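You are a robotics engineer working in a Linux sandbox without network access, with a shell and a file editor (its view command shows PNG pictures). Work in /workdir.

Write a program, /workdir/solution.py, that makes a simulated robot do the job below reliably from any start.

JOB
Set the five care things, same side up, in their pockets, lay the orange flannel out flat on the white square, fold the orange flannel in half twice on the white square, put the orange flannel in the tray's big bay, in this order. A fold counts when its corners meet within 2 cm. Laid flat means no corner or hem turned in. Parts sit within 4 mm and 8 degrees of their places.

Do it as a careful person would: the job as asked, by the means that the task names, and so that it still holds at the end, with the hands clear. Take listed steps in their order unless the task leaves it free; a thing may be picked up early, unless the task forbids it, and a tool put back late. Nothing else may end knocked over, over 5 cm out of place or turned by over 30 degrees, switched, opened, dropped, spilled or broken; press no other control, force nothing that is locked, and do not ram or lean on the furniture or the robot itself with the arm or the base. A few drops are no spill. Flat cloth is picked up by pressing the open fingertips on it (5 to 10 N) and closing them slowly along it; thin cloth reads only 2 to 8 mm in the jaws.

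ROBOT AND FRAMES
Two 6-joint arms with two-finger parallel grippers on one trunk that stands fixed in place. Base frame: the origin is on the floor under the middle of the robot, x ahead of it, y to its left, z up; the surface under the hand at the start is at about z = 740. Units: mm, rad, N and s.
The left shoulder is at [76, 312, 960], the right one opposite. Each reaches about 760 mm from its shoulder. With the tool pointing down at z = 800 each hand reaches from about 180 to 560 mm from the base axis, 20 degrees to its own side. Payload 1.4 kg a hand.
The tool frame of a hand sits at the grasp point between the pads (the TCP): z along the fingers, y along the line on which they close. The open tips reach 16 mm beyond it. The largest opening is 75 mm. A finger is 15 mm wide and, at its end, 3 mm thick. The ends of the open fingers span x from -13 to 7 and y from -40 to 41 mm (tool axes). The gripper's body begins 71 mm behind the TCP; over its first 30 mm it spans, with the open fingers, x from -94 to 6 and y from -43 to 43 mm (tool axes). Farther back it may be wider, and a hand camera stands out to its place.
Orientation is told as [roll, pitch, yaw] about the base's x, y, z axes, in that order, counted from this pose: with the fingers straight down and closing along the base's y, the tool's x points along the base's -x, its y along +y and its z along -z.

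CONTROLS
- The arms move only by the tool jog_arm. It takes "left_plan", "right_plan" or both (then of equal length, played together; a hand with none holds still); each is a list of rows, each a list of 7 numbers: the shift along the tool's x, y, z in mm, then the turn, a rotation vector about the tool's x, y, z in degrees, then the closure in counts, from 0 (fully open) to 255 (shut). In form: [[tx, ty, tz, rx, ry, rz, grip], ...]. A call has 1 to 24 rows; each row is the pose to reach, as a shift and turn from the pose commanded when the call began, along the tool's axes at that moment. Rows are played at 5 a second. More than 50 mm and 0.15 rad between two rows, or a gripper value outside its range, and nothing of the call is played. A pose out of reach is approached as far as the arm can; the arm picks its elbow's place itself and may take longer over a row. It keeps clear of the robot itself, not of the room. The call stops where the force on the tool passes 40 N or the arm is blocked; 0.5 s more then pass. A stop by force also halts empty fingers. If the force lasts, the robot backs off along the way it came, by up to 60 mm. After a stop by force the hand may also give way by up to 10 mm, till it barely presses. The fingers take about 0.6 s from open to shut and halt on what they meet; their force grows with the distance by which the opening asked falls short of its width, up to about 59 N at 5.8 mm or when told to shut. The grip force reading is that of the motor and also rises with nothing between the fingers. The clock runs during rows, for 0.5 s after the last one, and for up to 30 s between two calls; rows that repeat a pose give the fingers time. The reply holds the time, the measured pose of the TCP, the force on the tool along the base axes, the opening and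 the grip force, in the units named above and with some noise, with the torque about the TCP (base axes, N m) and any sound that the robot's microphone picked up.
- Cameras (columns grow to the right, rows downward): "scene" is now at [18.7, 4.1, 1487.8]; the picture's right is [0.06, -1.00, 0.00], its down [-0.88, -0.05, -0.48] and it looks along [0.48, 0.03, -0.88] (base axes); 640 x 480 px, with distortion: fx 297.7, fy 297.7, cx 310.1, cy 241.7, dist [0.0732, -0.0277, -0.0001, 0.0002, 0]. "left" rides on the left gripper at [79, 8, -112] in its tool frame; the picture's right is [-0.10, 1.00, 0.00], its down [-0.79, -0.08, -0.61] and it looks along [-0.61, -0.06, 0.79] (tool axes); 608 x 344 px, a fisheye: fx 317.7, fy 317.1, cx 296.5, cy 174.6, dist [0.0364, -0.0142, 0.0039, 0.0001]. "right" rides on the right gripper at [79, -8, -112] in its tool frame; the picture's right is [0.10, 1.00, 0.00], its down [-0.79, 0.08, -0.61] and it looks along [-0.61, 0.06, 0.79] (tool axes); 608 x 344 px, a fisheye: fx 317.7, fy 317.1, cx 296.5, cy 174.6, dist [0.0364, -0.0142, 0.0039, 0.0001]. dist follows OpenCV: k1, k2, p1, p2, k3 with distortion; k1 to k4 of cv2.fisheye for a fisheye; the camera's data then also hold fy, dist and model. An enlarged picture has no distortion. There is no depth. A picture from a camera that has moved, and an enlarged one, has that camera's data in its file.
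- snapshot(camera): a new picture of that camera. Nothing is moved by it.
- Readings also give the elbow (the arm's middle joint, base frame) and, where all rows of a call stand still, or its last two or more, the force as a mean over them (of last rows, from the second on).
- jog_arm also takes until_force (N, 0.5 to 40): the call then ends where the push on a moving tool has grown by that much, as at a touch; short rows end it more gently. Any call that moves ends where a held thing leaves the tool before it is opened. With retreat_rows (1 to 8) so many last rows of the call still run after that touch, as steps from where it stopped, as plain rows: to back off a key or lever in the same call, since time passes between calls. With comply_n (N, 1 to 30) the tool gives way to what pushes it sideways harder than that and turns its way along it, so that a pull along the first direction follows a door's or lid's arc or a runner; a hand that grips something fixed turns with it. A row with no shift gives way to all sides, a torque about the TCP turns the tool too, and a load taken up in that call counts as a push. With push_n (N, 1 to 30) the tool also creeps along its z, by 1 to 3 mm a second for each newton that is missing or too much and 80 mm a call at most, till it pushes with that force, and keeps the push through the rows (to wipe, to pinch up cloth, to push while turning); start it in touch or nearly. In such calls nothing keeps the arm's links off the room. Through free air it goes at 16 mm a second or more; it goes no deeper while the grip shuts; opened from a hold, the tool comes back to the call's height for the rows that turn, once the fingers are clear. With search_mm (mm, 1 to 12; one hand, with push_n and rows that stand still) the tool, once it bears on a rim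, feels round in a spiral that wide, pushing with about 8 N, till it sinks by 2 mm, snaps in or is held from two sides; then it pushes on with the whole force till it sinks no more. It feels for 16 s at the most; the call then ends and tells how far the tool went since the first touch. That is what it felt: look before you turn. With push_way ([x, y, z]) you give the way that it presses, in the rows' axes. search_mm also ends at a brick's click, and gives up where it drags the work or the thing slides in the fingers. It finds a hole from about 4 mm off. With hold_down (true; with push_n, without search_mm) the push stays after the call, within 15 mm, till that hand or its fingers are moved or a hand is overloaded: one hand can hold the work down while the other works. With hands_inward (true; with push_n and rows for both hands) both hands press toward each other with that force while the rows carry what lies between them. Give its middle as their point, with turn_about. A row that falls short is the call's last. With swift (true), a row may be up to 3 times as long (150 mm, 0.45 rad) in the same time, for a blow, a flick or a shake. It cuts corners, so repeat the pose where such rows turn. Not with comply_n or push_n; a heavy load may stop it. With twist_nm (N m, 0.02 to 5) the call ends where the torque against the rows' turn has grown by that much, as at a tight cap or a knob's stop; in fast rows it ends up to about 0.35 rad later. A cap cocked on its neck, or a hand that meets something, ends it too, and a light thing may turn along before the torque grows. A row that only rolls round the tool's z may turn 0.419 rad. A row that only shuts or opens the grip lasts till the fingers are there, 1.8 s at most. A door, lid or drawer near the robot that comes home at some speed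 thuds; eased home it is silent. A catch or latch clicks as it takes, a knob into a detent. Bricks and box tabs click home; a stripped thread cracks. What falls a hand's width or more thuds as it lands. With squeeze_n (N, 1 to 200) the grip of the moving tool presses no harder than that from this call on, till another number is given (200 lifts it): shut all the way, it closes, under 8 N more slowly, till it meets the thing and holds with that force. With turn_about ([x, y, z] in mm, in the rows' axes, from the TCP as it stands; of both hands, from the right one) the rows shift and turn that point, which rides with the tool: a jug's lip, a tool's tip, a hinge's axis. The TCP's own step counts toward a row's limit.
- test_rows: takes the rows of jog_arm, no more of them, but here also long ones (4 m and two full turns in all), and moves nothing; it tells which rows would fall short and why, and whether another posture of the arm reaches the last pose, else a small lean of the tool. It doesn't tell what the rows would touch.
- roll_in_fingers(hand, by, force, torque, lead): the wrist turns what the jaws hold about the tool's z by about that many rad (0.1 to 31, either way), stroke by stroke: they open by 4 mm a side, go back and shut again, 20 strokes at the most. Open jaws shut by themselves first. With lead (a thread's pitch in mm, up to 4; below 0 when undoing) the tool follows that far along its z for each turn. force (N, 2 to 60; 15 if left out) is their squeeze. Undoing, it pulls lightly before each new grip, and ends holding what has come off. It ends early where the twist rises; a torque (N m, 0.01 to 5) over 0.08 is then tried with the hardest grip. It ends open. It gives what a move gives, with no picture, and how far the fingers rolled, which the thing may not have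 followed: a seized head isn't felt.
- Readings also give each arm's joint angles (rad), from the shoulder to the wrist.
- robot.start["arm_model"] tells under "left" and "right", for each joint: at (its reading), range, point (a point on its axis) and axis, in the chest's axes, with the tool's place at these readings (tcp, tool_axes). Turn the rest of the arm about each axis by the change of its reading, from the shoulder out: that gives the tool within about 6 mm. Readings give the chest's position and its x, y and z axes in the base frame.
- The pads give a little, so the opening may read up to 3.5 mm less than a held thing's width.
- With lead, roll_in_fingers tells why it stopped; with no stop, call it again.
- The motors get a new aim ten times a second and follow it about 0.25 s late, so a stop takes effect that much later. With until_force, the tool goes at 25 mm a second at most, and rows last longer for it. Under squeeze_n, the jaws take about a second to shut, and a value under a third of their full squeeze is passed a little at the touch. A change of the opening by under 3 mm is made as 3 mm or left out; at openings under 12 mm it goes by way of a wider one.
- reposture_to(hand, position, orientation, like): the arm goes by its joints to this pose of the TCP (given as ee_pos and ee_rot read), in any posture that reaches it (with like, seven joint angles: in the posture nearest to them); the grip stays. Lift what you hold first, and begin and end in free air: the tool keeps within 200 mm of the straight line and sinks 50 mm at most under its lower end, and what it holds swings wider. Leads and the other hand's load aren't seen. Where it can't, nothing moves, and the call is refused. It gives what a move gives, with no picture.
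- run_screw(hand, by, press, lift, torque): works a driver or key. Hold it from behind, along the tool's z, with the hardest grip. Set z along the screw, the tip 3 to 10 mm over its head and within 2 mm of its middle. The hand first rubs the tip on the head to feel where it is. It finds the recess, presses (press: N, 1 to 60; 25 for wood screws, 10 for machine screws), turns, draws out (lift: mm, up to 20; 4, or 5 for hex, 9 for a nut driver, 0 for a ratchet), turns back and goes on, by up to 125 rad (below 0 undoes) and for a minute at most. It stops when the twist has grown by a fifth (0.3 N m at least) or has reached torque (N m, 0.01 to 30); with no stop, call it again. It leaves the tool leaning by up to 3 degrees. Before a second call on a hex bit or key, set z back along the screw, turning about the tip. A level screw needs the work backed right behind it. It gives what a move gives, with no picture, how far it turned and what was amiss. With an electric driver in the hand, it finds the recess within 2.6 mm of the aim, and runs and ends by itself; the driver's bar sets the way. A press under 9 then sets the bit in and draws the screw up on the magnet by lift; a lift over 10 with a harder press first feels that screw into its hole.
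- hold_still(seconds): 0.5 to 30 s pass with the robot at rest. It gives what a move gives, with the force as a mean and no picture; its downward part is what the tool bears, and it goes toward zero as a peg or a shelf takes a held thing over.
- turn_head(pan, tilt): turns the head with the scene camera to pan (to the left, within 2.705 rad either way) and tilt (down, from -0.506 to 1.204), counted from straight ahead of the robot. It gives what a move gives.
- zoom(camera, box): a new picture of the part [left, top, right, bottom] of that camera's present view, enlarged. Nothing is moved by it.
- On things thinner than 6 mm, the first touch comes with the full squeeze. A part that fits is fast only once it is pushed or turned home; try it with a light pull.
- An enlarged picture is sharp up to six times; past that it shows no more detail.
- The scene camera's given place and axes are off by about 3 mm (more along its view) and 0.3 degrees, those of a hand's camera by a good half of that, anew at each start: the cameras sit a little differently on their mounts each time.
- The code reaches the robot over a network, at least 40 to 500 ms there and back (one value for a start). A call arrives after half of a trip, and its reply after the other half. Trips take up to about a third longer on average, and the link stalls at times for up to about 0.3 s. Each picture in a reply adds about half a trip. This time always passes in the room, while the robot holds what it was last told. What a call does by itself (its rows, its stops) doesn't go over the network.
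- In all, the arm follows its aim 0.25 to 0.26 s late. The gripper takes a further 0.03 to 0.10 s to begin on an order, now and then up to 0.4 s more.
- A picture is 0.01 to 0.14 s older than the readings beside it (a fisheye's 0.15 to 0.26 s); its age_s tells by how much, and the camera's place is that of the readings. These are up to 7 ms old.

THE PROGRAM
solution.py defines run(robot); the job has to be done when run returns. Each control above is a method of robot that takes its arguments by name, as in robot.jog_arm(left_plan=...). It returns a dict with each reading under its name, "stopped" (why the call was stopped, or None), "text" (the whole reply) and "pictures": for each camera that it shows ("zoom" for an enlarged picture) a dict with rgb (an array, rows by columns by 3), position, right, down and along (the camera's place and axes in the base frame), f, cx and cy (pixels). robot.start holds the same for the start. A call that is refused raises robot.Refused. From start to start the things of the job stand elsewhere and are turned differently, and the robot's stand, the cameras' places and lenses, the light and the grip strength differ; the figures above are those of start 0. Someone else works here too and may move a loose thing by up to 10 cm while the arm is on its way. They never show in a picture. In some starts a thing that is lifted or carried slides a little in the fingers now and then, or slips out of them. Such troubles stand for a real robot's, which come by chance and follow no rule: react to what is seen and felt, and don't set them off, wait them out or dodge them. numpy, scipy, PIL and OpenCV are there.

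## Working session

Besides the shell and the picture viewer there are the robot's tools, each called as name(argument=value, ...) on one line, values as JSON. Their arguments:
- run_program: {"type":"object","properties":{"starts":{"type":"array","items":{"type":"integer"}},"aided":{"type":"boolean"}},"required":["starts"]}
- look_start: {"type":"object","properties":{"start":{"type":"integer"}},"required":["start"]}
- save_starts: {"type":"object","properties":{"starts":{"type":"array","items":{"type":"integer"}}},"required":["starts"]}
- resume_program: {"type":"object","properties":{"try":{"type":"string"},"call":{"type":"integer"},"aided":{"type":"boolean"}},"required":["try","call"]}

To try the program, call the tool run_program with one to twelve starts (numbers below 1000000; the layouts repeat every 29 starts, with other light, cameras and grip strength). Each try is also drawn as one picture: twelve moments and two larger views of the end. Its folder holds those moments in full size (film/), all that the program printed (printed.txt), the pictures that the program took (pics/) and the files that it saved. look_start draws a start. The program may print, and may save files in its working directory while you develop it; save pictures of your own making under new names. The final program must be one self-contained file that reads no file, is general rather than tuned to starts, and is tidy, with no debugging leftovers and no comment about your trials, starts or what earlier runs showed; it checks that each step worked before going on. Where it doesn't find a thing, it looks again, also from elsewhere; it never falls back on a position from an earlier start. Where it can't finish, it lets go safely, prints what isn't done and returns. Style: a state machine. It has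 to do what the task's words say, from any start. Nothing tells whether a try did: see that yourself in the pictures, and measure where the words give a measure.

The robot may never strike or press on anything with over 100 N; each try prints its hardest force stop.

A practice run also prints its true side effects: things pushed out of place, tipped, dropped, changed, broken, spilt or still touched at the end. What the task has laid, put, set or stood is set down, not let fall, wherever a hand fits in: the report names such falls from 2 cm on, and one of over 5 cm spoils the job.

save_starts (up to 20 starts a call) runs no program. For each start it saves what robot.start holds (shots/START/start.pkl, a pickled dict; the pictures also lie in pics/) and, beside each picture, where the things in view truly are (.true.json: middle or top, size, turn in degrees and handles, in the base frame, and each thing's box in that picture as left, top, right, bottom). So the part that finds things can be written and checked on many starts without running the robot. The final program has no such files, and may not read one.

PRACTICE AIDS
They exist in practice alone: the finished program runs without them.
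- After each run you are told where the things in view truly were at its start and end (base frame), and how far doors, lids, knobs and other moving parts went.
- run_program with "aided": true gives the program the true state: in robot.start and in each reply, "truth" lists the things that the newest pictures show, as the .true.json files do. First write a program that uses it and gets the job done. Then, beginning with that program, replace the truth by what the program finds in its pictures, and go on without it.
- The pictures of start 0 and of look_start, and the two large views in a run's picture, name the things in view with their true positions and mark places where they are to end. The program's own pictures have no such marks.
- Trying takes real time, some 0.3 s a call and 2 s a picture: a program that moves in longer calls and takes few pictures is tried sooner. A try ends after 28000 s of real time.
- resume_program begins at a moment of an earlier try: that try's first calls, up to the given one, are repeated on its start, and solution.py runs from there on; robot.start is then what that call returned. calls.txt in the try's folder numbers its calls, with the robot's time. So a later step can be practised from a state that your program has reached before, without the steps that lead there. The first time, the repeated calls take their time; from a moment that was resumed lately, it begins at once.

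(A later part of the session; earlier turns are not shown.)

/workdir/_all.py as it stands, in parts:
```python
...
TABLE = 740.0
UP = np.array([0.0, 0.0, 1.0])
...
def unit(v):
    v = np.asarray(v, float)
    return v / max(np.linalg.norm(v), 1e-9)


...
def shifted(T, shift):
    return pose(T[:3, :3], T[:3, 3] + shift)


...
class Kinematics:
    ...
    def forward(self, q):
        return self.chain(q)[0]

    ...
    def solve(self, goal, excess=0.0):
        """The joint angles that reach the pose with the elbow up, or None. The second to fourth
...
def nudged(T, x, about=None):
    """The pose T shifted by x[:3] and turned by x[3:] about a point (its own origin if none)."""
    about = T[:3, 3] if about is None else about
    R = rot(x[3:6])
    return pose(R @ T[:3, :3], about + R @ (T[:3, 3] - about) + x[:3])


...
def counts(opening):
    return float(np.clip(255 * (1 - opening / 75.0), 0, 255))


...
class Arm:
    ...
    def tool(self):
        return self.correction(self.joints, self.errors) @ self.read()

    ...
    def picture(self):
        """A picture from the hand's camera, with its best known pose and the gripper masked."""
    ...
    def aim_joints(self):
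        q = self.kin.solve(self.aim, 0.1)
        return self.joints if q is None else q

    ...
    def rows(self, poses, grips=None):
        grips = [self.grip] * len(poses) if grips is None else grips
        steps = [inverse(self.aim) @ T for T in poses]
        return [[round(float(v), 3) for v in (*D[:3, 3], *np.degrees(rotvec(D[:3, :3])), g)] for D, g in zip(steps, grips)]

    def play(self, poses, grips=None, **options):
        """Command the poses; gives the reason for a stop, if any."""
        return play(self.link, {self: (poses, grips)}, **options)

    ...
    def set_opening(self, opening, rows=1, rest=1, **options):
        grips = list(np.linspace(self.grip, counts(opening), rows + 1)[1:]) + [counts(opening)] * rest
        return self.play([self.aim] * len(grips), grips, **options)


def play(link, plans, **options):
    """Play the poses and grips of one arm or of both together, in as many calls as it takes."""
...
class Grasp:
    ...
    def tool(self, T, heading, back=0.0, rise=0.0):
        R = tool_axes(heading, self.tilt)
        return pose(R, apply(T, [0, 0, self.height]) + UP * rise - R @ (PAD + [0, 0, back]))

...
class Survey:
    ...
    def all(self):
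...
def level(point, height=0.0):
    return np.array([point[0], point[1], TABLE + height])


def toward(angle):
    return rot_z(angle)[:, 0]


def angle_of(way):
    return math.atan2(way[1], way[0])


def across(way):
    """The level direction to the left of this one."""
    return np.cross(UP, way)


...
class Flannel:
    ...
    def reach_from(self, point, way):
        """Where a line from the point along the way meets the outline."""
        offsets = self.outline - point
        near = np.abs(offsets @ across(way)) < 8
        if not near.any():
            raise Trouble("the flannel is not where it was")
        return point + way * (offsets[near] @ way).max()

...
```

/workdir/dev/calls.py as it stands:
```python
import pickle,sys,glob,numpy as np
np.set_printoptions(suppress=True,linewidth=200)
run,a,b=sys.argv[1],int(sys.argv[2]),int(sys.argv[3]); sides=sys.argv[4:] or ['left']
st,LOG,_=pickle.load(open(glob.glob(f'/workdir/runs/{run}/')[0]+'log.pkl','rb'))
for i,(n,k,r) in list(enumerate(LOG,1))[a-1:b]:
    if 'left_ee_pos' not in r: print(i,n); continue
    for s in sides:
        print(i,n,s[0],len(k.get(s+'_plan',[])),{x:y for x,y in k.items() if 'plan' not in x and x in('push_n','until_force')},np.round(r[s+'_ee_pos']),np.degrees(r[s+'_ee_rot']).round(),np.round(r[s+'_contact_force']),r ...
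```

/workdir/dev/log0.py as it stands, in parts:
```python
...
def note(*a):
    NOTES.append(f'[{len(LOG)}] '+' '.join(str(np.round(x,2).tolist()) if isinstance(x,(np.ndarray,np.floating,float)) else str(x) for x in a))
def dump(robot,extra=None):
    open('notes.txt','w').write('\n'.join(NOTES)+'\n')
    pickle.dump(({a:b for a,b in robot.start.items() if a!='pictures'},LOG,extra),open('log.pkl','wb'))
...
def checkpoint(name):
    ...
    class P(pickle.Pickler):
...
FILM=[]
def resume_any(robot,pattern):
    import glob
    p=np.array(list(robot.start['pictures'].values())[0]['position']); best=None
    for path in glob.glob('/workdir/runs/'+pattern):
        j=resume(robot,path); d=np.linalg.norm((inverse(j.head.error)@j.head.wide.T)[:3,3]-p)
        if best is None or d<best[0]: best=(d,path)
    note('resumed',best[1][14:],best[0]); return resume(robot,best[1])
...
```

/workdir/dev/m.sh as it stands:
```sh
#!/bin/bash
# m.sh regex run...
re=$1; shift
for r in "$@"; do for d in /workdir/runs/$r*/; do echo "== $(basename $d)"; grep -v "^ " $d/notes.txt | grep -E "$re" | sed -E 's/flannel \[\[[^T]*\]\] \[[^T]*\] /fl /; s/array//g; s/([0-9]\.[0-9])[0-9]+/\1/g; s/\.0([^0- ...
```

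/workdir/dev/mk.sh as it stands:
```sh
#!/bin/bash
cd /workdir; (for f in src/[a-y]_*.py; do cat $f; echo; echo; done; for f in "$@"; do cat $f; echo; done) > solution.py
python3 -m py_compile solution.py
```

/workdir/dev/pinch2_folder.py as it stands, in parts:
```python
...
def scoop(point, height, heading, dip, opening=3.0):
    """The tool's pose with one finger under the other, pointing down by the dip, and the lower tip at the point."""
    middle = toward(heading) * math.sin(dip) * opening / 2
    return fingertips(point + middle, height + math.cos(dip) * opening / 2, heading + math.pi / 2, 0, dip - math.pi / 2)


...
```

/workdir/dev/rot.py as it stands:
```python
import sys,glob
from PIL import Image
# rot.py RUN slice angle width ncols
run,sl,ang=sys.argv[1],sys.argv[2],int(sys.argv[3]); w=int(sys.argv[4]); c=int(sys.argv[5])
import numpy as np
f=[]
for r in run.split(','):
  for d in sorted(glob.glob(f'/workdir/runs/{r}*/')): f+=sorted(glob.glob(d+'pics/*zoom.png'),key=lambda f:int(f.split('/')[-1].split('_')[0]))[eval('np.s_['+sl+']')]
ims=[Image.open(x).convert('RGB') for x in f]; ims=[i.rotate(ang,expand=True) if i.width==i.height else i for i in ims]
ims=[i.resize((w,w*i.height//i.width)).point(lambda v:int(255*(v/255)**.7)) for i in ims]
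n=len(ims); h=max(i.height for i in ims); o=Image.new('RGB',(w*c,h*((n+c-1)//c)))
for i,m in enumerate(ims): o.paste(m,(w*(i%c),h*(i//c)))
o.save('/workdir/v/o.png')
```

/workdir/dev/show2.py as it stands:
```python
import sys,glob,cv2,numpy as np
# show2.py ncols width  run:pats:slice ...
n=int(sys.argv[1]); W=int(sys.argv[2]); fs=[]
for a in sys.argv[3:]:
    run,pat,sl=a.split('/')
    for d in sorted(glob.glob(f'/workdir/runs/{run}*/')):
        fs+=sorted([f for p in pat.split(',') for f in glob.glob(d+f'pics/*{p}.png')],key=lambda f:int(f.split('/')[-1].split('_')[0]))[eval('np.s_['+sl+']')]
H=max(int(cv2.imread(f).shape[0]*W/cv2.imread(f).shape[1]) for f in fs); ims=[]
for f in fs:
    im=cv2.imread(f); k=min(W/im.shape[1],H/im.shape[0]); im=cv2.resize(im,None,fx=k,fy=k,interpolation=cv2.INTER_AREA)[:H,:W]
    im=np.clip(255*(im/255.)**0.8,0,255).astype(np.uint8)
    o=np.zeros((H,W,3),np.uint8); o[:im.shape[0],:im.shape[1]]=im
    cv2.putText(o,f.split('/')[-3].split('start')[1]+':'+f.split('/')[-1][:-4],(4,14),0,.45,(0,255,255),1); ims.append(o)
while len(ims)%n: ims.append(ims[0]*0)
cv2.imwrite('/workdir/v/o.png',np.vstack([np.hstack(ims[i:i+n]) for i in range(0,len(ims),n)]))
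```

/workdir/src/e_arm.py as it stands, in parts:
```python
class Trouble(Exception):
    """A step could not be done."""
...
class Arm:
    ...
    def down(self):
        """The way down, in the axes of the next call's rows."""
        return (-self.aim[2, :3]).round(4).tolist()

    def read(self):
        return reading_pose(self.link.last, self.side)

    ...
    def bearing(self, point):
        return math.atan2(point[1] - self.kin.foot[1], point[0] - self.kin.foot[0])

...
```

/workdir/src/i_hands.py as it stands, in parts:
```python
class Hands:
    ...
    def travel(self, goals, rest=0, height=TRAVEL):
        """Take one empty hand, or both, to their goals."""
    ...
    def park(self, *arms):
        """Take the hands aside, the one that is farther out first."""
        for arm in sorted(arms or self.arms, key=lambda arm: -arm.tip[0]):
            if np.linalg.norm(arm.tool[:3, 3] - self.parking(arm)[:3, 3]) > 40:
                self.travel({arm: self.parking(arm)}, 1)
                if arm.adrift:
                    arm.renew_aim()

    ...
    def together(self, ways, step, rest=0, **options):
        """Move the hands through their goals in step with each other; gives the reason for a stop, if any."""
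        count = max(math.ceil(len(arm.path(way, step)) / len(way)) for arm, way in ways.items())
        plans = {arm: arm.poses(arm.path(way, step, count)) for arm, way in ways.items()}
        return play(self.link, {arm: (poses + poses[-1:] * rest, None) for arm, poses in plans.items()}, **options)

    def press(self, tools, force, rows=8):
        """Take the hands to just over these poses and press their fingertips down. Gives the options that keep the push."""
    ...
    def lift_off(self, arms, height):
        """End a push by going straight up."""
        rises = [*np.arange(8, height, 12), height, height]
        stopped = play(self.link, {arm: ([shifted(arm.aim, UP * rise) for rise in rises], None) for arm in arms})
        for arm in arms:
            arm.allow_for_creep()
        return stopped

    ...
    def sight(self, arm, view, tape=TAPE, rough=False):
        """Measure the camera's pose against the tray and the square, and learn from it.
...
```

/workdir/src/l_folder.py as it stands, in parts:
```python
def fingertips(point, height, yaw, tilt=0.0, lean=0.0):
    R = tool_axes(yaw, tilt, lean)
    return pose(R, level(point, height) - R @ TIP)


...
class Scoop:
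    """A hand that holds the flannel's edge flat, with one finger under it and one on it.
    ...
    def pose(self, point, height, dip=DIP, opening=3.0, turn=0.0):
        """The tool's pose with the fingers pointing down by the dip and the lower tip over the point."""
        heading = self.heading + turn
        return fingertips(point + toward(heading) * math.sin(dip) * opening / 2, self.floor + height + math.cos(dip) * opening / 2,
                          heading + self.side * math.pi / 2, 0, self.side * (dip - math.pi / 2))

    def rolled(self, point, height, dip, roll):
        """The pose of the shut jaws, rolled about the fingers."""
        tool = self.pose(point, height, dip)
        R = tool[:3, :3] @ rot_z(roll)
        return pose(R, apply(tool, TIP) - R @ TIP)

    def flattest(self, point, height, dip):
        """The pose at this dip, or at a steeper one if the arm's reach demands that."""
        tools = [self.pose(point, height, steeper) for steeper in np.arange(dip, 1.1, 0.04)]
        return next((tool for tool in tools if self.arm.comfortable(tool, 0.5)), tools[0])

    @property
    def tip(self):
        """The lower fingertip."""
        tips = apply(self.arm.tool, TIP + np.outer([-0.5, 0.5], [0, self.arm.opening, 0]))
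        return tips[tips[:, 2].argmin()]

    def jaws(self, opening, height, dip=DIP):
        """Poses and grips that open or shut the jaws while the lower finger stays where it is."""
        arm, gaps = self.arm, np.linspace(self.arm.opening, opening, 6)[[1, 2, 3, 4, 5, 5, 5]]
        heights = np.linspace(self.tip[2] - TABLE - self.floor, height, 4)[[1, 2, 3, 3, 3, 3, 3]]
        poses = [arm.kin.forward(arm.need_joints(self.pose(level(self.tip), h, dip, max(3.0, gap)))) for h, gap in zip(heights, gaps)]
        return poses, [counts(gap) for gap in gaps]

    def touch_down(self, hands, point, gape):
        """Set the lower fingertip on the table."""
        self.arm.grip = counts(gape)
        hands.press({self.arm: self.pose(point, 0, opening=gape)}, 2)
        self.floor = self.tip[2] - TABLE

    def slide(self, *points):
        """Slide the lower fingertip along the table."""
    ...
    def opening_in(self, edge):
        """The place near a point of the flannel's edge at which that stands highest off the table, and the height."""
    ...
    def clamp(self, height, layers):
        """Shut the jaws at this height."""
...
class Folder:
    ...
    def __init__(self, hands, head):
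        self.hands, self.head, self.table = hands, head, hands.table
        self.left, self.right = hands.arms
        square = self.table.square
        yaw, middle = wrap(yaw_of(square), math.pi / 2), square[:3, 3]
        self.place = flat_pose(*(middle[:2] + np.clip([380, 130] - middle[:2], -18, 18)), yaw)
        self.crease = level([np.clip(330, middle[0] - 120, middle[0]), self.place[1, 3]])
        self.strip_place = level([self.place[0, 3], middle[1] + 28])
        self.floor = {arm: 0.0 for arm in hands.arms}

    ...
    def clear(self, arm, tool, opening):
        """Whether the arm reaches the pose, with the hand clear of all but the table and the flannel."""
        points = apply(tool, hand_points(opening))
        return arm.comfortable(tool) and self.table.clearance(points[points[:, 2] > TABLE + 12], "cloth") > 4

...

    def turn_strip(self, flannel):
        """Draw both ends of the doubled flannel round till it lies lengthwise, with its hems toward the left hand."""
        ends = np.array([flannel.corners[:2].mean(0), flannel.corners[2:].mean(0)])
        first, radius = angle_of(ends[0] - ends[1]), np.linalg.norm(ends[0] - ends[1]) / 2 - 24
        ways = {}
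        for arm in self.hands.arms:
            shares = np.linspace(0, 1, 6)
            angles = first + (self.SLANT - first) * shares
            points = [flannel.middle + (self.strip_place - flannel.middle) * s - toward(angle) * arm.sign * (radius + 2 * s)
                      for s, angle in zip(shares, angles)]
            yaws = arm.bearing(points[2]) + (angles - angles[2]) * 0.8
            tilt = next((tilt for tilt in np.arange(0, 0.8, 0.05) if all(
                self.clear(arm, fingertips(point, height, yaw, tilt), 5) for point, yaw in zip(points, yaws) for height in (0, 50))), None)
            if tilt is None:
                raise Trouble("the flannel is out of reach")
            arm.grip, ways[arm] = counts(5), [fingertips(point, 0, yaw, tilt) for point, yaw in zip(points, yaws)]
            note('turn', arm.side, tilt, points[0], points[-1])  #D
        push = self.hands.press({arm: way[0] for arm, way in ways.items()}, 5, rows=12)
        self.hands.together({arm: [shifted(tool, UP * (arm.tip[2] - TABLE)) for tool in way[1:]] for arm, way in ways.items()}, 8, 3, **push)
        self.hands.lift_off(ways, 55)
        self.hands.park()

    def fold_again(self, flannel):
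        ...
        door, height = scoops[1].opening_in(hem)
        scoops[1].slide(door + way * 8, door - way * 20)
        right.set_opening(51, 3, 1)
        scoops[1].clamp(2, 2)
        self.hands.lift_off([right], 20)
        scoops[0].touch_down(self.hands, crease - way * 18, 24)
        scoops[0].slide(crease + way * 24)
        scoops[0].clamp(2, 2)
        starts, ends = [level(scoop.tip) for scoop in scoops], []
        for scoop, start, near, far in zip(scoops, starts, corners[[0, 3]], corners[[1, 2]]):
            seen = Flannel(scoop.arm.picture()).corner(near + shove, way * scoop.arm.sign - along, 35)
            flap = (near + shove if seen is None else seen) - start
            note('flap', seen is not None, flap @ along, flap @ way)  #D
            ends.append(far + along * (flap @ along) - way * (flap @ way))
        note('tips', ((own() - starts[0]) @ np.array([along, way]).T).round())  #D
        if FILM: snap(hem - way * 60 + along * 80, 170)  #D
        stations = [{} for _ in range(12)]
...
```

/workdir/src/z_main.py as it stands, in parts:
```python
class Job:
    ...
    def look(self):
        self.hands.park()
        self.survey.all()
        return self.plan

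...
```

```bash
cd /workdir && cat > dev/c2.py <<'E'
@guarded
def run(robot):
    j=resume_any(robot,'095_*/ck_f1.pkl'); f=j.folder; H=j.hands; right,left=H.right,H.left
    f.turn_strip(f.look()); fl=f.look(); checkpoint('turned'); FILM.append(1); corners=fl.corners
    along = unit(corners[1:3].sum(0) - corners[[0, 3]].sum(0)); way = across(along)
    hem = fl.reach_from(corners[3] + along * 38, way)
    right.grip = counts(56); T=fingertips(hem - way * 30, 0, angle_of(way), 0.65)
    tq=lambda: float(np.array(H.link.last['right_ft_torque'])@way)
    H.travel({right:shifted(T,UP*30)},4); H.sight(right,right.picture(),rough=True); t0=tq()
    push=H.press({right:T},14,12); note('tq',t0,tq(),right.tool[2,1])
    for i in range(2):
        r=np.clip((tq()-0.05)/7,-.04,.04)
        right.play([nudged(right.aim,[0,0,0,*(way*r)],right.tip)]*3); note('r',r,right.tool[2,1],tq(),right.force)
    hem=hem+level(right.tip)-(hem-way*30)
    S=Scoop(left, angle_of(-way), 1); S.touch_down(H, hem + way * 20, 28)
    for g in (45,37,56,42):
        right.set_opening(g,4,2); S.opening_in(hem); note('tq',tq(),right.force,right.opening)
E
dev/mk.sh dev/log0.py src/z_main.py dev/c2.py
```

```text
(no output)
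```

resume_program(try="095_start15", call=81, aided=true)

```text
start 15: the program ran to its end; ended at 275 s after 41 calls; force stops 0; side effects: care brush is still touched; flannel is still touched; picture: runs/101_start15/film.png
truly, at the start (base frame, mm): wooden care tray middle [622.0, -261.0, 751.0], turned 1.0 degrees; small wax tin middle [664.0, 293.0, 753.0], turned 147.0 degrees; crepe eraser middle [370.0, -285.0, 754.0], turned 175.0 degrees; small wax tin middle [589.0, -452.0, 753.0], turned -141.0 degrees; cream jar middle [394.0, 445.0, 764.0], turned 52.0 degrees; welt brush middle [529.0, 436.0, 758.0], turned -124.0 degrees; orange flannel middle [541.0, 135.0, 749.0], its own corners [[448.0, 49.0, 741.0], [583.0, -20.0, 743.0], [638.0, 222.0, 741.0], [496.0, 286.0, 741.0]], 57% lying open; white square top [397.0, 130.0, 740.0], turned -90.0 degrees; tray's big bay top [556.0, -262.0, 745.0], turned 1.0 degrees
truly, at the end (base frame, mm): wooden care tray middle [622.0, -261.0, 751.0], turned 1.0 degrees; small wax tin middle [664.0, 293.0, 753.0], turned 147.0 degrees; crepe eraser middle [370.0, -285.0, 754.0], turned 175.0 degrees; small wax tin middle [589.0, -452.0, 753.0], turned -141.0 degrees; cream jar middle [394.0, 445.0, 764.0], turned 52.0 degrees; welt brush middle [535.0, 437.0, 758.0], turned -125.0 degrees; orange flannel middle [376.0, 181.0, 744.0], its own corners [[525.0, 173.0, 741.0], [514.0, 187.0, 743.0], [294.0, 280.0, 741.0], [307.0, 285.0, 741.0]], 52% lying open; white square top [397.0, 130.0, 740.0], turned -90.0 degrees; tray's big bay top [556.0, -262.0, 745.0], turned 1.0 degrees
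```

resume_program(try="095_start4", call=79, aided=true)

```text
start 4: the program ran to its end; ended at 236 s after 41 calls; force stops 0; side effects: care cream is still touched; flannel is still touched; picture: runs/102_start4/film.png
truly, at the start (base frame, mm): wooden care tray middle [354.0, -139.0, 751.0], turned 3.0 degrees; small wax tin middle [333.0, 392.0, 753.0], turned 168.0 degrees; crepe eraser middle [528.0, -440.0, 754.0], turned -10.0 degrees; small wax tin middle [594.0, -219.0, 753.0], turned 47.0 degrees; cream jar middle [470.0, 468.0, 764.0], turned 61.0 degrees; welt brush middle [637.0, 397.0, 758.0], turned 140.0 degrees; orange flannel middle [491.0, 135.0, 749.0], its own corners [[398.0, 49.0, 741.0], [533.0, -20.0, 743.0], [588.0, 222.0, 741.0], [446.0, 286.0, 741.0]], 57% lying open; white square top [347.0, 130.0, 740.0], turned -90.0 degrees; tray's big bay top [288.0, -142.0, 745.0], turned 3.0 degrees
truly, at the end (base frame, mm): wooden care tray middle [354.0, -139.0, 751.0], turned 3.0 degrees; small wax tin middle [333.0, 392.0, 753.0], turned 168.0 degrees; crepe eraser middle [528.0, -440.0, 754.0], turned -10.0 degrees; small wax tin middle [594.0, -219.0, 753.0], turned 47.0 degrees; cream jar middle [474.0, 477.0, 764.0], turned 61.0 degrees; welt brush middle [637.0, 397.0, 758.0], turned 140.0 degrees; orange flannel middle [367.0, 177.0, 743.0], its own corners [[513.0, 174.0, 741.0], [508.0, 178.0, 743.0], [281.0, 270.0, 743.0], [289.0, 280.0, 741.0]], 52% lying open; white square top [347.0, 130.0, 740.0], turned -90.0 degrees
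```

resume_program(try="095_start13", call=81, aided=true)

```text
start 13: the program ran to its end; ended at 186 s after 2 calls; force stops 0; side effects: none; picture: runs/103_start13/film.png
truly, at the start (base frame, mm): wooden care tray middle [493.0, -165.0, 751.0], turned -156.0 degrees; small wax tin middle [672.0, 387.0, 753.0], turned 102.0 degrees; crepe eraser middle [744.0, -374.0, 754.0], turned 64.0 degrees; small wax tin middle [438.0, -421.0, 753.0], turned -173.0 degrees; cream jar middle [372.0, 411.0, 764.0], turned 15.0 degrees; welt brush middle [428.0, 522.0, 758.0], turned -73.0 degrees; orange flannel middle [541.0, 185.0, 749.0], its own corners [[448.0, 99.0, 741.0], [583.0, 30.0, 743.0], [638.0, 272.0, 741.0], [496.0, 336.0, 741.0]], 57% lying open; white square top [397.0, 180.0, 740.0], turned -90.0 degrees; tray's big bay top [554.0, -138.0, 745.0], turned -156.0 degrees
truly, at the end (base frame, mm): wooden care tray middle [493.0, -165.0, 751.0], turned -156.0 degrees; small wax tin middle [672.0, 387.0, 753.0], turned 102.0 degrees; crepe eraser middle [744.0, -374.0, 754.0], turned 64.0 degrees; small wax tin middle [438.0, -421.0, 753.0], turned -173.0 degrees; cream jar middle [372.0, 411.0, 764.0], turned 15.0 degrees; welt brush middle [428.0, 522.0, 758.0], turned -73.0 degrees; orange flannel middle [380.0, 160.0, 743.0], its own corners [[428.0, 22.0, 741.0], [438.0, 29.0, 743.0], [439.0, 286.0, 742.0], [440.0, 280.0, 741.0]], 52% lying open; white square top [397.0, 180.0, 740.0], turned -90.0 degrees; tray's big bay top [554.0, -138.0, 745.0], turned -156.0 degrees
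EXC
```

```bash
cd /workdir && dev/m.sh 'tq|\] r |open|pressed|TRUE|Troub' 101 102 103; python3 dev/rot.py 101,102,103 -4: -90 300 4
```

```text
== 101_start15
[2] fl 174 TRUE1 gaps [0,11] [-11,5] at [[441,-8,741],[430,254,741]]
[6] pressed (([-1.5,-0.6,-4.8]),([-0.1 ,-0.4,3.8])) (([4.2,1.8,8.4]),([-2.4,-1.7,4.6]))
[16] fl 176 TRUE1 gaps [-13,14] [-12,-8] at [[531,167,741],[287,262,741]]
[21] pressed (([ 4.2,16.5,10.1]),([-1.8,-5.1,12.7]))
[21] tq -0 0.3 0.0
[22] r 0 0 -0.2 [-3,-5.3,13.4]
[23] r -0 0 0.1 [-1.5,-4.5,13.4]
[25] pressed (([-1.8,-1.3,2.8]),([-1.4,-0.5,2.1]))
[27] opening -3 8.4 [-1.5,-1,0,0.5,1,2,4,6.5,10,8,6.5,4,4,3.5,3,3,3.5,4.5,4.5]
[29] tq 0.1 [-1.5,-2.9,10.5] 43.5
[31] opening -4 9.3 [-1.5,-1,-0.5,0,1,2,3.5,7.5,13,7,4,3.5,3,2.5,2.5,4,4.5,4.5,4.5]
[33] tq 0.2 [-0.8,-1.6,11.8] 36.7
[35] opening -2 7.2 [-2,-1,-0.5,0.5,1.5,2.5,4,6,7.5,7.5,6,5,4.5,4.5,4.5,4.5,4.5,5,5]
[37] tq 0.3 [-0.4,-2.1,10.2] 55.4
[39] opening -3 9.5 [0,-2,-1.5,-0.5,0.5,1.5,3,6.5,13,9,5.5,4.5,4,3,3,3.5,4,4.5,4.5]
[41] tq 0.1 [-0.7,-1.6,10.6] 41.8
== 102_start4
[2] fl 176 TRUE1 gaps [-1,3] [-11,4] at [[441,7,741],[438,262,741]]
[6] pressed (([-0.5 ,1.3  ,-1.9]),([-0,-0.5,4.8])) (([5.5,1.1,5.9]),([-2.5,-1.7,4.4]))
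[16] fl 176 TRUE1 gaps [-5,3] [-7,-10] at [[517,167,741],[274,258,741]]
[21] pressed (([ 4.4,17.4,1.9]),([-1.4,-4.1,11.2]))
[21] tq 0 0.2 0.0
[22] r 0 0 -0.1 [-2.7,-3.1,12.6]
[23] r -0 0 0 [-2,-3.4,14]
[25] pressed (([-0.8,-1.1,-1.5 ]),([-0.7,0.1,2.9]))
[27] opening -9 4.8 [-1,-1,-0.5,0,1.5,3,5,5.5,3.5,2,1,0.5,0,0.5,0.5,0.5,0.5,0.5,0.5]
[29] tq 0 [-1.1,-2,10.4] 44.2
[31] opening -9 6.4 [2.5,-2,-1.5,-1,0,2,7.5,7.5,3.5,1,0.5,0.5,0,0,0,0,0,0,0.5]
[33] tq 0.1 [-0.7,-1.3,9.7] 36.7
[35] opening 9 1 [-0.5,-0.5,0,0,0.5,0.5,1,1,1,1,1,1,1,1,1,1.5,1.5,1,1]
[37] tq 0.1 [-0.5,-1.4,9.5] 56.4
[39] opening -10 7.5 [0,-1.5,-1,0,1,4,8,8.5,4.5,2,0.5,0,0.5,0.5,0.5,0.5,0.5,0.5,0.5]
[41] tq 0.1 [-0.1,-0.5,9.3] 40.8
== 103_start13
[2] fl 174 TRUE1 gaps [10,7] [-1,6] at [[428,22,741],[440,280,741]]
<run_path>.Trouble: the flannel is out of reach
```

View /workdir/v/o.png

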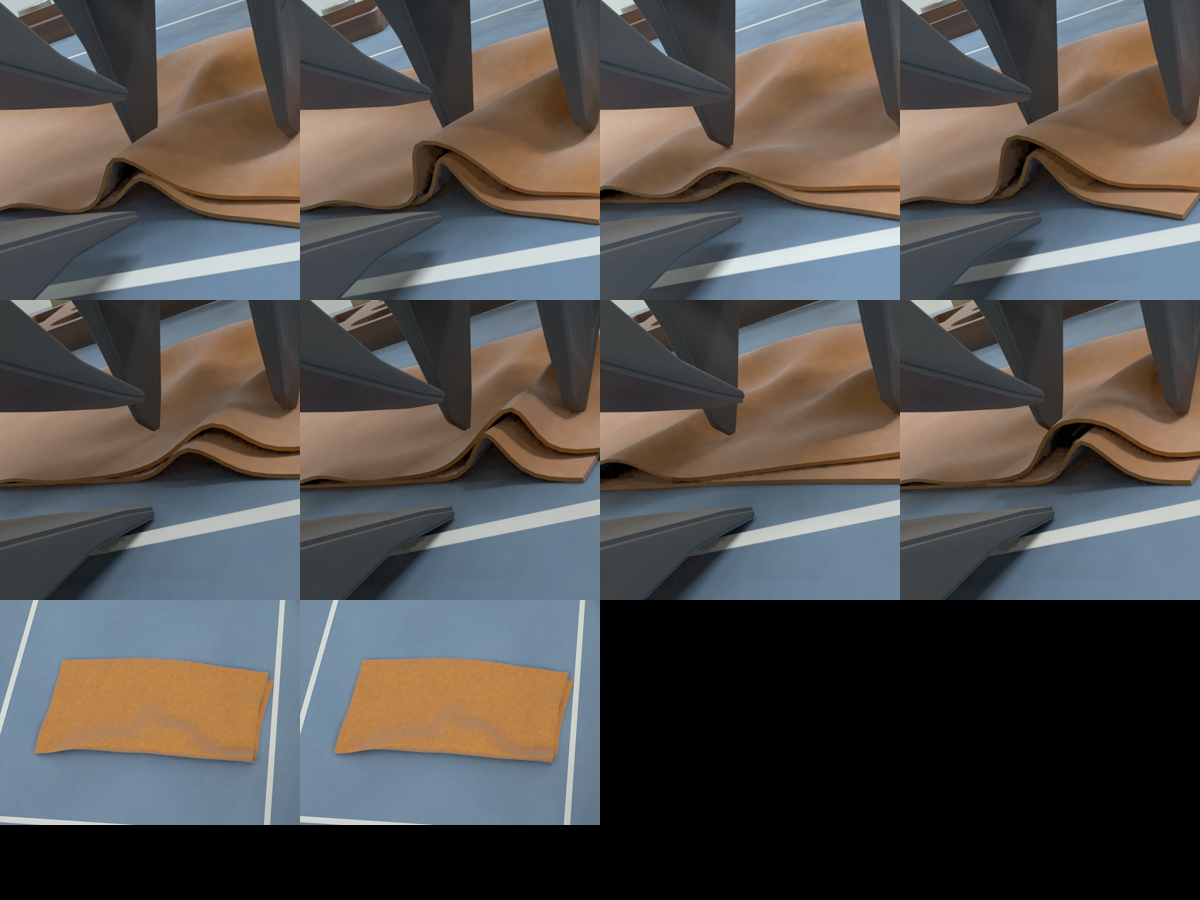

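```bash
cd /workdir && python3 - <<'E'
p='src/l_folder.py'; s=open(p).read()
a=s.index('    def turn_strip(self'); b=s.index("        starts, ends = [level(scoop.tip)")
s=s[:a]+'''    def swing(self, arm, flannel, place):
        """The poses in which a hand draws its end of the doubled flannel round; None if it doesn't reach them."""
        length = flannel.corners[:2].mean(0) - flannel.corners[2:].mean(0)
        shares = np.linspace(0, 1, 6)
        angles = angle_of(length) + (self.SLANT - angle_of(length)) * shares
        points = [flannel.middle + (place - flannel.middle) * s - toward(angle) * arm.sign * (np.linalg.norm(length) / 2 - 26 + 2 * s)
                  for s, angle in zip(shares, angles)]
        yaws = arm.bearing(points[-1]) + (angles - angles[3]) * 0.7
        for tilt in np.arange(0, 0.85, 0.05):
            if all(self.clear(arm, fingertips(point, height, yaw, tilt), 5) for point, yaw in zip(points, yaws) for height in (0, 50)):
                note('swing', arm.side, tilt, place)  #D
                return [fingertips(point, 0, yaw, tilt) for point, yaw in zip(points, yaws)]
        return None

    def turn_strip(self, flannel):
        """Draw both ends of the doubled flannel round till it lies lengthwise, with its hems toward the left hand."""
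        for aside in (28, 10, -10, -30):
            place = level([self.place[0, 3], self.table.square[1, 3] + aside])
            ways = {arm: self.swing(arm, flannel, place) for arm in self.hands.arms}
            if all(ways.values()):
                break
        else:
            raise Trouble("the flannel is out of reach")
        self.left.grip = self.right.grip = counts(5)
        push = self.hands.press({arm: way[0] for arm, way in ways.items()}, 5, 12)
        self.hands.together({arm: [shifted(tool, UP * (arm.tip[2] - TABLE)) for tool in way[1:]] for arm, way in ways.items()}, 8, 3, **push)
        self.hands.lift_off(ways, 55)
        self.hands.park()

    def bear_on(self, arm, point, way):
        """Press both open fingertips evenly on the flannel, leaning along the way."""
        arm.grip = counts(56)
        tool = fingertips(point, 0, angle_of(way), 0.65)
        self.hands.travel({arm: shifted(tool, UP * 30)}, 4)
        self.hands.sight(arm, arm.picture(), rough=True)
        self.hands.press({arm: tool}, 3)
        give = toward(arm.bearing(point)) * 13
        arm.play([shifted(arm.aim, -give * s) for s in (0.3, 0.55, 0.75, 0.9, 1, 1, 1, 1, 1, 1)], push_n=14, push_way=arm.down())
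        for _ in range(2):
            roll = np.clip((arm.torque @ way - 0.03) / 10, -0.04, 0.04)
            arm.play([nudged(arm.aim, [0, 0, 0, *(way * roll)], arm.tip)] * 3)
            note('level', roll, arm.torque @ way, arm.force, arm.tip - point)  #D

    def fold_again(self, flannel):
        """Clamp both near corners of the doubled flannel and turn that end over, like a page, onto the far end."""
        left, right, corners = self.left, self.right, flannel.corners
        along = unit(corners[1:3].sum(0) - corners[[0, 3]].sum(0))
        way = across(along)
        hem = flannel.reach_from(corners[3] + along * 38, way)
        crease = flannel.reach_from(corners[0] + along * 20, -way)
        scoops = [Scoop(right, angle_of(way), 1), Scoop(left, angle_of(-way), 1)]
        self.bear_on(right, hem - way * 30, way)
        shove = level(right.tip) - (hem - way * 30)
        hem, crease = hem + shove, crease + shove
        scoops[1].touch_down(self.hands, hem + way * 20, 28)
        for gap in (43, 36):
            right.set_opening(gap, 4, 2)
            door, height = scoops[1].opening_in(hem)
            if height > 5.5:
                break
        scoops[1].slide(door + way * 8, door - way * 20)
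        right.set_opening(51, 3, 1)
        scoops[1].clamp(2, 2)
        self.hands.lift_off([right], 45)
        self.hands.travel({right: shifted(right.tool, UP * 30 - way * 110)})
        scoops[0].touch_down(self.hands, crease - way * 18, 24)
        scoops[0].slide(crease + way * 24)
        scoops[0].clamp(2, 2)
'''+s[b:]
s=s.replace('''        self.strip_place = level([self.place[0, 3], middle[1] + 28])\n''','')
open(p,'w').write(s)
p='src/e_arm.py'; s=open(p).read()
s=s.replace('''    @property
    def tip(self):''','''    @property
    def torque(self):
        return np.array(self.link.last[self.side + "_ft_torque"])

    @property
    def tip(self):''')
open(p,'w').write(s)
E
cat > dev/c2.py <<'E'
@guarded
def run(robot):
    j=resume_any(robot,'095_*/ck_f1.pkl'); f=j.folder
    f.turn_strip(f.look()); fl=f.look(); checkpoint('turned'); FILM.append(1); f.fold_again(fl); f.look(); checkpoint('f2')
E
dev/mk.sh dev/log0.py src/z_main.py dev/c2.py
```

```text
(no output)
```

resume_program(try="095_start15", call=81, aided=true)

```text
start 15: the program ran to its end; ended at 279 s after 40 calls; force stops 0; side effects: flannel is still touched; picture: runs/104_start15/film.png
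truly, at the start (base frame, mm): wooden care tray middle [622.0, -261.0, 751.0], turned 1.0 degrees; small wax tin middle [664.0, 293.0, 753.0], turned 147.0 degrees; crepe eraser middle [370.0, -285.0, 754.0], turned 175.0 degrees; small wax tin middle [589.0, -452.0, 753.0], turned -141.0 degrees; cream jar middle [394.0, 445.0, 764.0], turned 52.0 degrees; welt brush middle [529.0, 436.0, 758.0], turned -124.0 degrees; orange flannel middle [541.0, 135.0, 749.0], its own corners [[448.0, 49.0, 741.0], [583.0, -20.0, 743.0], [638.0, 222.0, 741.0], [496.0, 286.0, 741.0]], 57% lying open; white square top [397.0, 130.0, 740.0], turned -90.0 degrees; tray's big bay top [556.0, -262.0, 745.0], turned 1.0 degrees
truly, at the end (base frame, mm): wooden care tray middle [622.0, -261.0, 751.0], turned 1.0 degrees; small wax tin middle [664.0, 293.0, 753.0], turned 147.0 degrees; crepe eraser middle [370.0, -285.0, 754.0], turned 175.0 degrees; small wax tin middle [589.0, -452.0, 753.0], turned -141.0 degrees; cream jar middle [394.0, 445.0, 764.0], turned 52.0 degrees; welt brush middle [535.0, 443.0, 758.0], turned -130.0 degrees; orange flannel middle [378.0, 174.0, 743.0], its own corners [[525.0, 174.0, 741.0], [514.0, 179.0, 743.0], [288.0, 272.0, 741.0], [310.0, 275.0, 741.0]], 51% lying open; white square top [397.0, 130.0, 740.0], turned -90.0 degrees; tray's big bay top [556.0, -262.0, 745.0], turned 1.0 degrees
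EXC
```

```bash
cd /workdir && dev/m.sh '.' 104; python3 dev/show2.py 4 320 104_start15/zoom/2:
```

```text
== 104_start15
[0] resumed 095_start15/ck_f1.pkl 0.0
[2] fl 174 TRUE1 gaps [0,11] [-11,5] at [[441,-8,741],[430,254,741]]
[2] swing left 0 [381.2,162.9,740]
[2] swing right 0.5 [381.2,162.9,740]
[6] pressed (([-0.9,0.5,-4.5]),([-0.8,-0.4,3.8])) (([3.1,0.4 ,8.5]),([-2.6,-2.1 ,5.2]))
[16] fl 177 TRUE1 gaps [-11,6] [-14,-8] at [[531,171,741],[290,265,741]]
[16] checkpoint turned 16
[19] sight right [2,-3.4,-9.2] [-1.8,-0.4,0.5] 0.9 218
[21] pressed (([ 1.1,3.7,13.1]),([-0.8,-3,4.4]))
[23] level 0 0 [-2.5,-5,13.8] [2.4,4.7,9.8]
[24] level -0 -0 [-1.8,-4.4,13.7] [1.8,5,9.7]
[26] pressed (([-2.6,-1.5,-5.7]),([-1,-0.2,1.3]))
[28] opening -1 6.9 [-1.5,-3,-2.5,-2,-1.5,-1,0,3,7,8.5,4.5,2.5,2,2,1.5,1.5,1.5,1.5,1.5]
[31] slid -5.5 0 -3.6 [2.8,3.9,1.9]
[35] clamped 2.7
[40] Traceback (most recent call last):
<run_path>.Trouble: a row fell short
```

View /workdir/v/o.png

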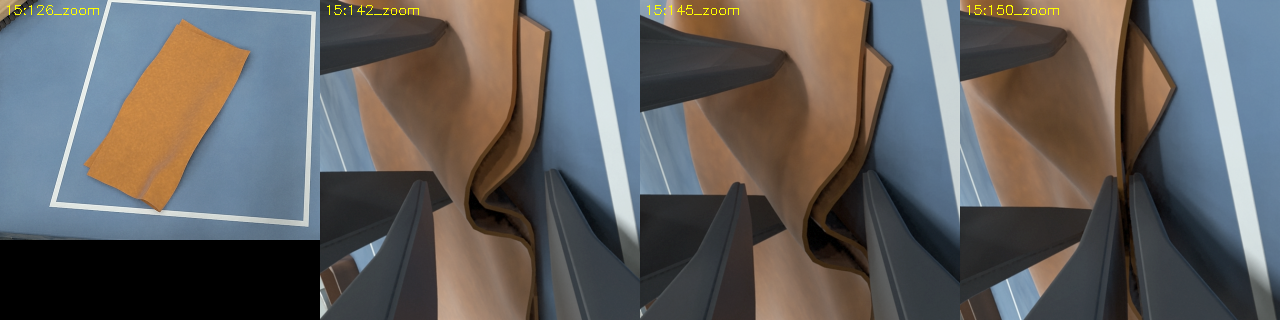

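```bash
cd /workdir && python3 dev/calls.py 104_start15 37 40 right; python3 - <<'E'
import pickle
st,LOG,_=pickle.load(open('/workdir/runs/104_start15/log.pkl','rb'))
print(LOG[-1][2]['text'][:900]); print(LOG[-1][2]['right_joint angles'])
E
grep -B8 "fell short" runs/104*/notes.txt | grep -v "~" | cut -c1-120
```

```text
37 zoom
38 jog_arm r 6 {} [309. 200. 784.] [  1. -36.  69.] [-1.  0. -2.] 51.3 
39 jog_arm r 7 {} [269.  93. 819.] [  1. -36.  68.] [1. 0. 1.] 51.3 
40 jog_arm r 24 {} [257. 126. 861.] [-56. -10. 151.] [0. 0. 1.] 24.1 
time_s: 279.1
left_ee_pos: [340.2, 266.3, 756.6]
left_ee_rot: [-1.105, 0.01, -0.323]
left_contact_force: [-0.8, -0.2, 1.2]
left_ft_torque: [0.01, 0.01, 0.01]
left_opening: 2.7
left_grasp_force: 13.5
left_joint angles: [-0.246, 1.162, 0.0, 1.461, 1.342, 0.724, -0.951]
left_elbow: [314.0, 364.0, 1065.0]
right_ee_pos: [257.4, 125.5, 860.8]
right_ee_rot: [-0.972, -0.181, 2.639]
right_contact_force: [0.2, 0.4, 1.1]
right_ft_torque: [-0.02, 0.02, 0.05]
right_opening: 24.1
right_grasp_force: 0.0
right_joint angles: [1.244, 0.398, 0.0, 2.339, -0.578, 1.616, -1.323]
right_elbow: [99.0, -183.9, 1203.0]
right hand out of reach, approached as far as the arm can: row 15 (row 15: the arm would meet the robot's body; short by 5.0 mm and 0.14 rad)
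right joints allow a turn about the tool's z of: [1.745, -0.175]
chest position: [-0.0, -0.0, 960.0]
chest axes: [[1.0, 0.0, 0.0], [0.0, 1.0, 0.0], [0.0, 0.0,
[1.244, 0.398, 0.0, 2.339, -0.578, 1.616, -1.323]
  File "solution.py", line 2013, in touch_down
    hands.press({self.arm: self.pose(point, 0, opening=gape)}, 2)
  File "solution.py", line 1537, in press
    self.travel({arm: shifted(tools[arm], UP * 12)}, 3)
  File "solution.py", line 1513, in travel
    raise Trouble(stopped)
<run_path>.Trouble: a row fell short
```

```bash
cd /workdir && cat > dev/c2.py <<'E'
@guarded
def run(robot):
    j=resume_any(robot,'104_*/ck_turned.pkl'); f=j.folder; H=j.hands; right=H.right
    S=Scoop(right,math.radians(74),1); S.floor=0
    H.travel({right:S.pose(level([330,60]),40,opening=24)})
    for th in (66,74,82):
      for y in (60,140):
        for h in (0,30,60):
            S.heading=math.radians(th); xs=np.arange(330,179,-10)
            r=robot.test_rows(right_plan=right.rows([S.pose(level([x,y]),h,opening=24) for x in xs]))
            import re; m=re.search(r'row (\d+): ([^;]*)',r['text'])
            note(th,y,h,(xs[int(m.group(1))-1],m.group(2)) if m else r['text'][:60])
E
dev/mk.sh dev/log0.py src/z_main.py dev/c2.py
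```

```text
(no output)
```

resume_program(try="104_start15", call=97, aided=true)

```text
start 15: the program ran to its end; ended at 245 s after 20 calls; force stops 0; side effects: none; picture: runs/105_start15/film.png
truly, at the start (base frame, mm): wooden care tray middle [622.0, -261.0, 751.0], turned 1.0 degrees; small wax tin middle [664.0, 293.0, 753.0], turned 147.0 degrees; crepe eraser middle [370.0, -285.0, 754.0], turned 175.0 degrees; small wax tin middle [589.0, -452.0, 753.0], turned -141.0 degrees; cream jar middle [394.0, 445.0, 764.0], turned 52.0 degrees; welt brush middle [529.0, 436.0, 758.0], turned -124.0 degrees; orange flannel middle [541.0, 135.0, 749.0], its own corners [[448.0, 49.0, 741.0], [583.0, -20.0, 743.0], [638.0, 222.0, 741.0], [496.0, 286.0, 741.0]], 57% lying open; white square top [397.0, 130.0, 740.0], turned -90.0 degrees; tray's big bay top [556.0, -262.0, 745.0], turned 1.0 degrees
truly, at the end (base frame, mm): wooden care tray middle [622.0, -261.0, 751.0], turned 1.0 degrees; small wax tin middle [664.0, 293.0, 753.0], turned 147.0 degrees; small wax tin middle [589.0, -452.0, 753.0], turned -141.0 degrees; cream jar middle [394.0, 445.0, 764.0], turned 52.0 degrees; welt brush middle [529.0, 436.0, 758.0], turned -124.0 degrees; orange flannel middle [380.0, 164.0, 742.0], its own corners [[531.0, 171.0, 741.0], [520.0, 177.0, 743.0], [276.0, 257.0, 741.0], [290.0, 265.0, 741.0]], 54% lying open; white square top [397.0, 130.0, 740.0], turned -90.0 degrees; tray's big bay top [556.0, -262.0, 745.0], turned 1.0 degrees
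```

```bash
cd /workdir && cut -c1-150 runs/105*/notes.txt | tail -n 20
```

```text
[0] resumed 104_start15/ck_turned.pkl 0.0
[2] 66 60 0 (np.int64(330), "the arm would meet the robot's body")
[2] 66 60 30 (np.int64(310), "the arm would meet the robot's body")
[2] 66 60 60 (np.int64(290), "the arm would meet the robot's body")
[2] 66 140 0 (np.int64(330), "the arm would meet the robot's body")
[2] 66 140 30 (np.int64(300), "the arm would meet the robot's body")
[2] 66 140 60 (np.int64(290), "the arm would meet the robot's body")
[2] 74 60 0 (np.int64(330), "the arm would meet the robot's body")
[2] 74 60 30 (np.int64(290), "the arm would meet the robot's body")
[2] 74 60 60 (np.int64(280), "the arm would meet the robot's body")
[2] 74 140 0 (np.int64(320), "the arm would meet the robot's body")
[2] 74 140 30 (np.int64(280), "the arm would meet the robot's body")
[2] 74 140 60 (np.int64(280), "the arm would meet the robot's body")
[2] 82 60 0 (np.int64(310), "the arm would meet the robot's body")
[2] 82 60 30 (np.int64(270), "the arm would meet the robot's body")
[2] 82 60 60 (np.int64(270), "the arm would meet the robot's body")
[2] 82 140 0 (np.int64(300), "the arm would meet the robot's body")
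[2] 82 140 30 (np.int64(270), "the arm would meet the robot's body")
[2] 82 140 60 (np.int64(270), "the arm would meet the robot's body")
```

```bash
cd /workdir && ls runs/104_start15/film | head -20; python3 - <<'E'
import cv2,glob
fs=sorted(glob.glob('/workdir/runs/104_start15/film/*'))
im=cv2.imread('/workdir/runs/104_start15/film.png'); print(im.shape)
h=im.shape[0]; cv2.imwrite('/workdir/v/o.png',im[int(h*0.55):])
E
```

```text
00_188s.png
01_189s.png
02_201s.png
03_201s.png
04_213s.png
05_224s.png
06_229s.png
07_241s.png
08_255s.png
09_255s.png
10_270s.png
11_279s.png
(1000, 1280, 3)
```

View /workdir/v/o.png

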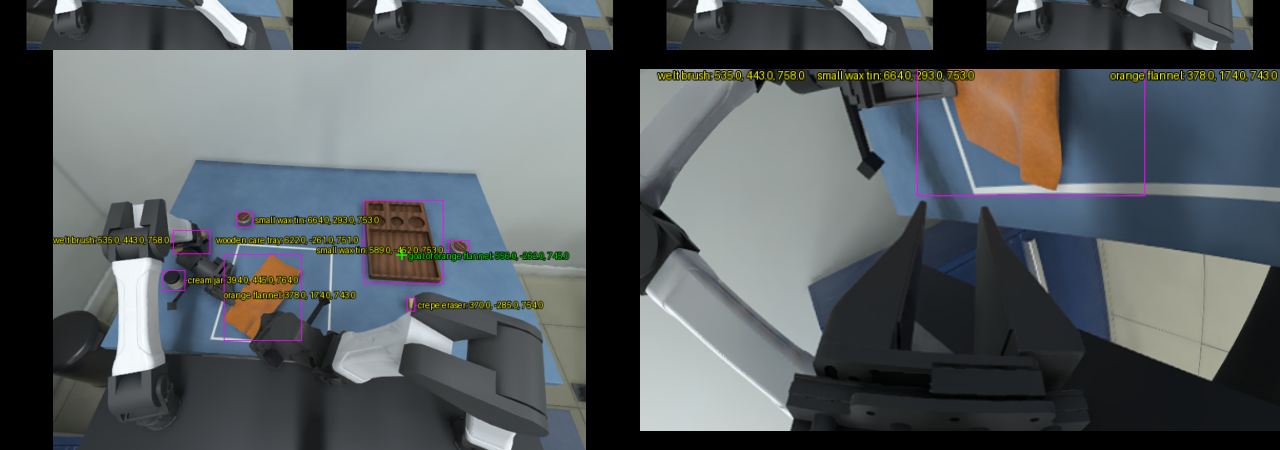

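```bash
cd /workdir && cat > dev/c2.py <<'E'
@guarded
def run(robot):
    import re
    j=resume_any(robot,'104_*/ck_turned.pkl'); f=j.folder; H=j.hands
    out=[]; rng=np.random.default_rng(0)
    for arm in H.arms:
      arm.errors[:]=0
      S=Scoop(arm,-arm.sign*math.pi/2,-arm.sign); S.floor=0
      H.travel({arm:Scoop(arm,-arm.sign*math.pi/2,arm.sign).pose(level([400,130+arm.sign*60]),80,0.7,opening=24)})
      for i in range(150):
        S.heading=-arm.sign*math.radians(rng.uniform(65,115)); dip=rng.uniform(.4,1.1); roll=rng.uniform(-math.pi,math.pi); h=rng.choice([0,10,10,40,70]); y=130+arm.sign*45+rng.uniform(-50,70)
        xs=np.arange(360,199,-7); P=[S.rolled(level([x,y]),h,dip,roll) for x in xs]
        Q=[arm.kin.solve(T) for T in P]; n=next((k for k,q in enumerate(Q) if q is None),len(Q))
        if n<8: continue
        q0=arm.aim_joints(); lead=[arm.kin.forward(q0+(Q[0]-q0)*s) for s in (.5,)]
        try: r=robot.test_rows(**{arm.side+'_plan':arm.rows(lead+P[:n])})
        except robot.Refused as e: note('ref',e); continue
        m=re.search(r'row (\d+): ([^;]*)',r['text'])
        out.append((arm.side,Q[:n],int(m.group(1))-2 if m else None,m.group(2) if m else '',(S.heading,dip,roll,h,y)))
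      H.park(arm)
    pickle.dump(out,open('guard.pkl','wb')); note(len(out),set(o[3] for o in out))
E
dev/mk.sh dev/log0.py src/z_main.py dev/c2.py
```

```text
(no output)
```

resume_program(try="104_start15", call=97, aided=true)

```text
start 15: the program ran to its end; ended at 311 s after 198 calls; force stops 0; side effects: none; picture: runs/106_start15/film.png
truly, at the start (base frame, mm): wooden care tray middle [622.0, -261.0, 751.0], turned 1.0 degrees; small wax tin middle [664.0, 293.0, 753.0], turned 147.0 degrees; crepe eraser middle [370.0, -285.0, 754.0], turned 175.0 degrees; small wax tin middle [589.0, -452.0, 753.0], turned -141.0 degrees; cream jar middle [394.0, 445.0, 764.0], turned 52.0 degrees; welt brush middle [529.0, 436.0, 758.0], turned -124.0 degrees; orange flannel middle [541.0, 135.0, 749.0], its own corners [[448.0, 49.0, 741.0], [583.0, -20.0, 743.0], [638.0, 222.0, 741.0], [496.0, 286.0, 741.0]], 57% lying open; white square top [397.0, 130.0, 740.0], turned -90.0 degrees; tray's big bay top [556.0, -262.0, 745.0], turned 1.0 degrees
truly, at the end (base frame, mm): wooden care tray middle [622.0, -261.0, 751.0], turned 1.0 degrees; small wax tin middle [664.0, 293.0, 753.0], turned 147.0 degrees; crepe eraser middle [370.0, -285.0, 754.0], turned 175.0 degrees; small wax tin middle [589.0, -452.0, 753.0], turned -141.0 degrees; cream jar middle [394.0, 445.0, 764.0], turned 52.0 degrees; welt brush middle [529.0, 436.0, 758.0], turned -124.0 degrees; orange flannel middle [380.0, 164.0, 742.0], its own corners [[531.0, 171.0, 741.0], [520.0, 177.0, 743.0], [276.0, 257.0, 741.0], [290.0, 265.0, 741.0]], 54% lying open; white square top [397.0, 130.0, 740.0], turned -90.0 degrees; tray's big bay top [556.0, -262.0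, 745.0], turned 1.0 degrees
```

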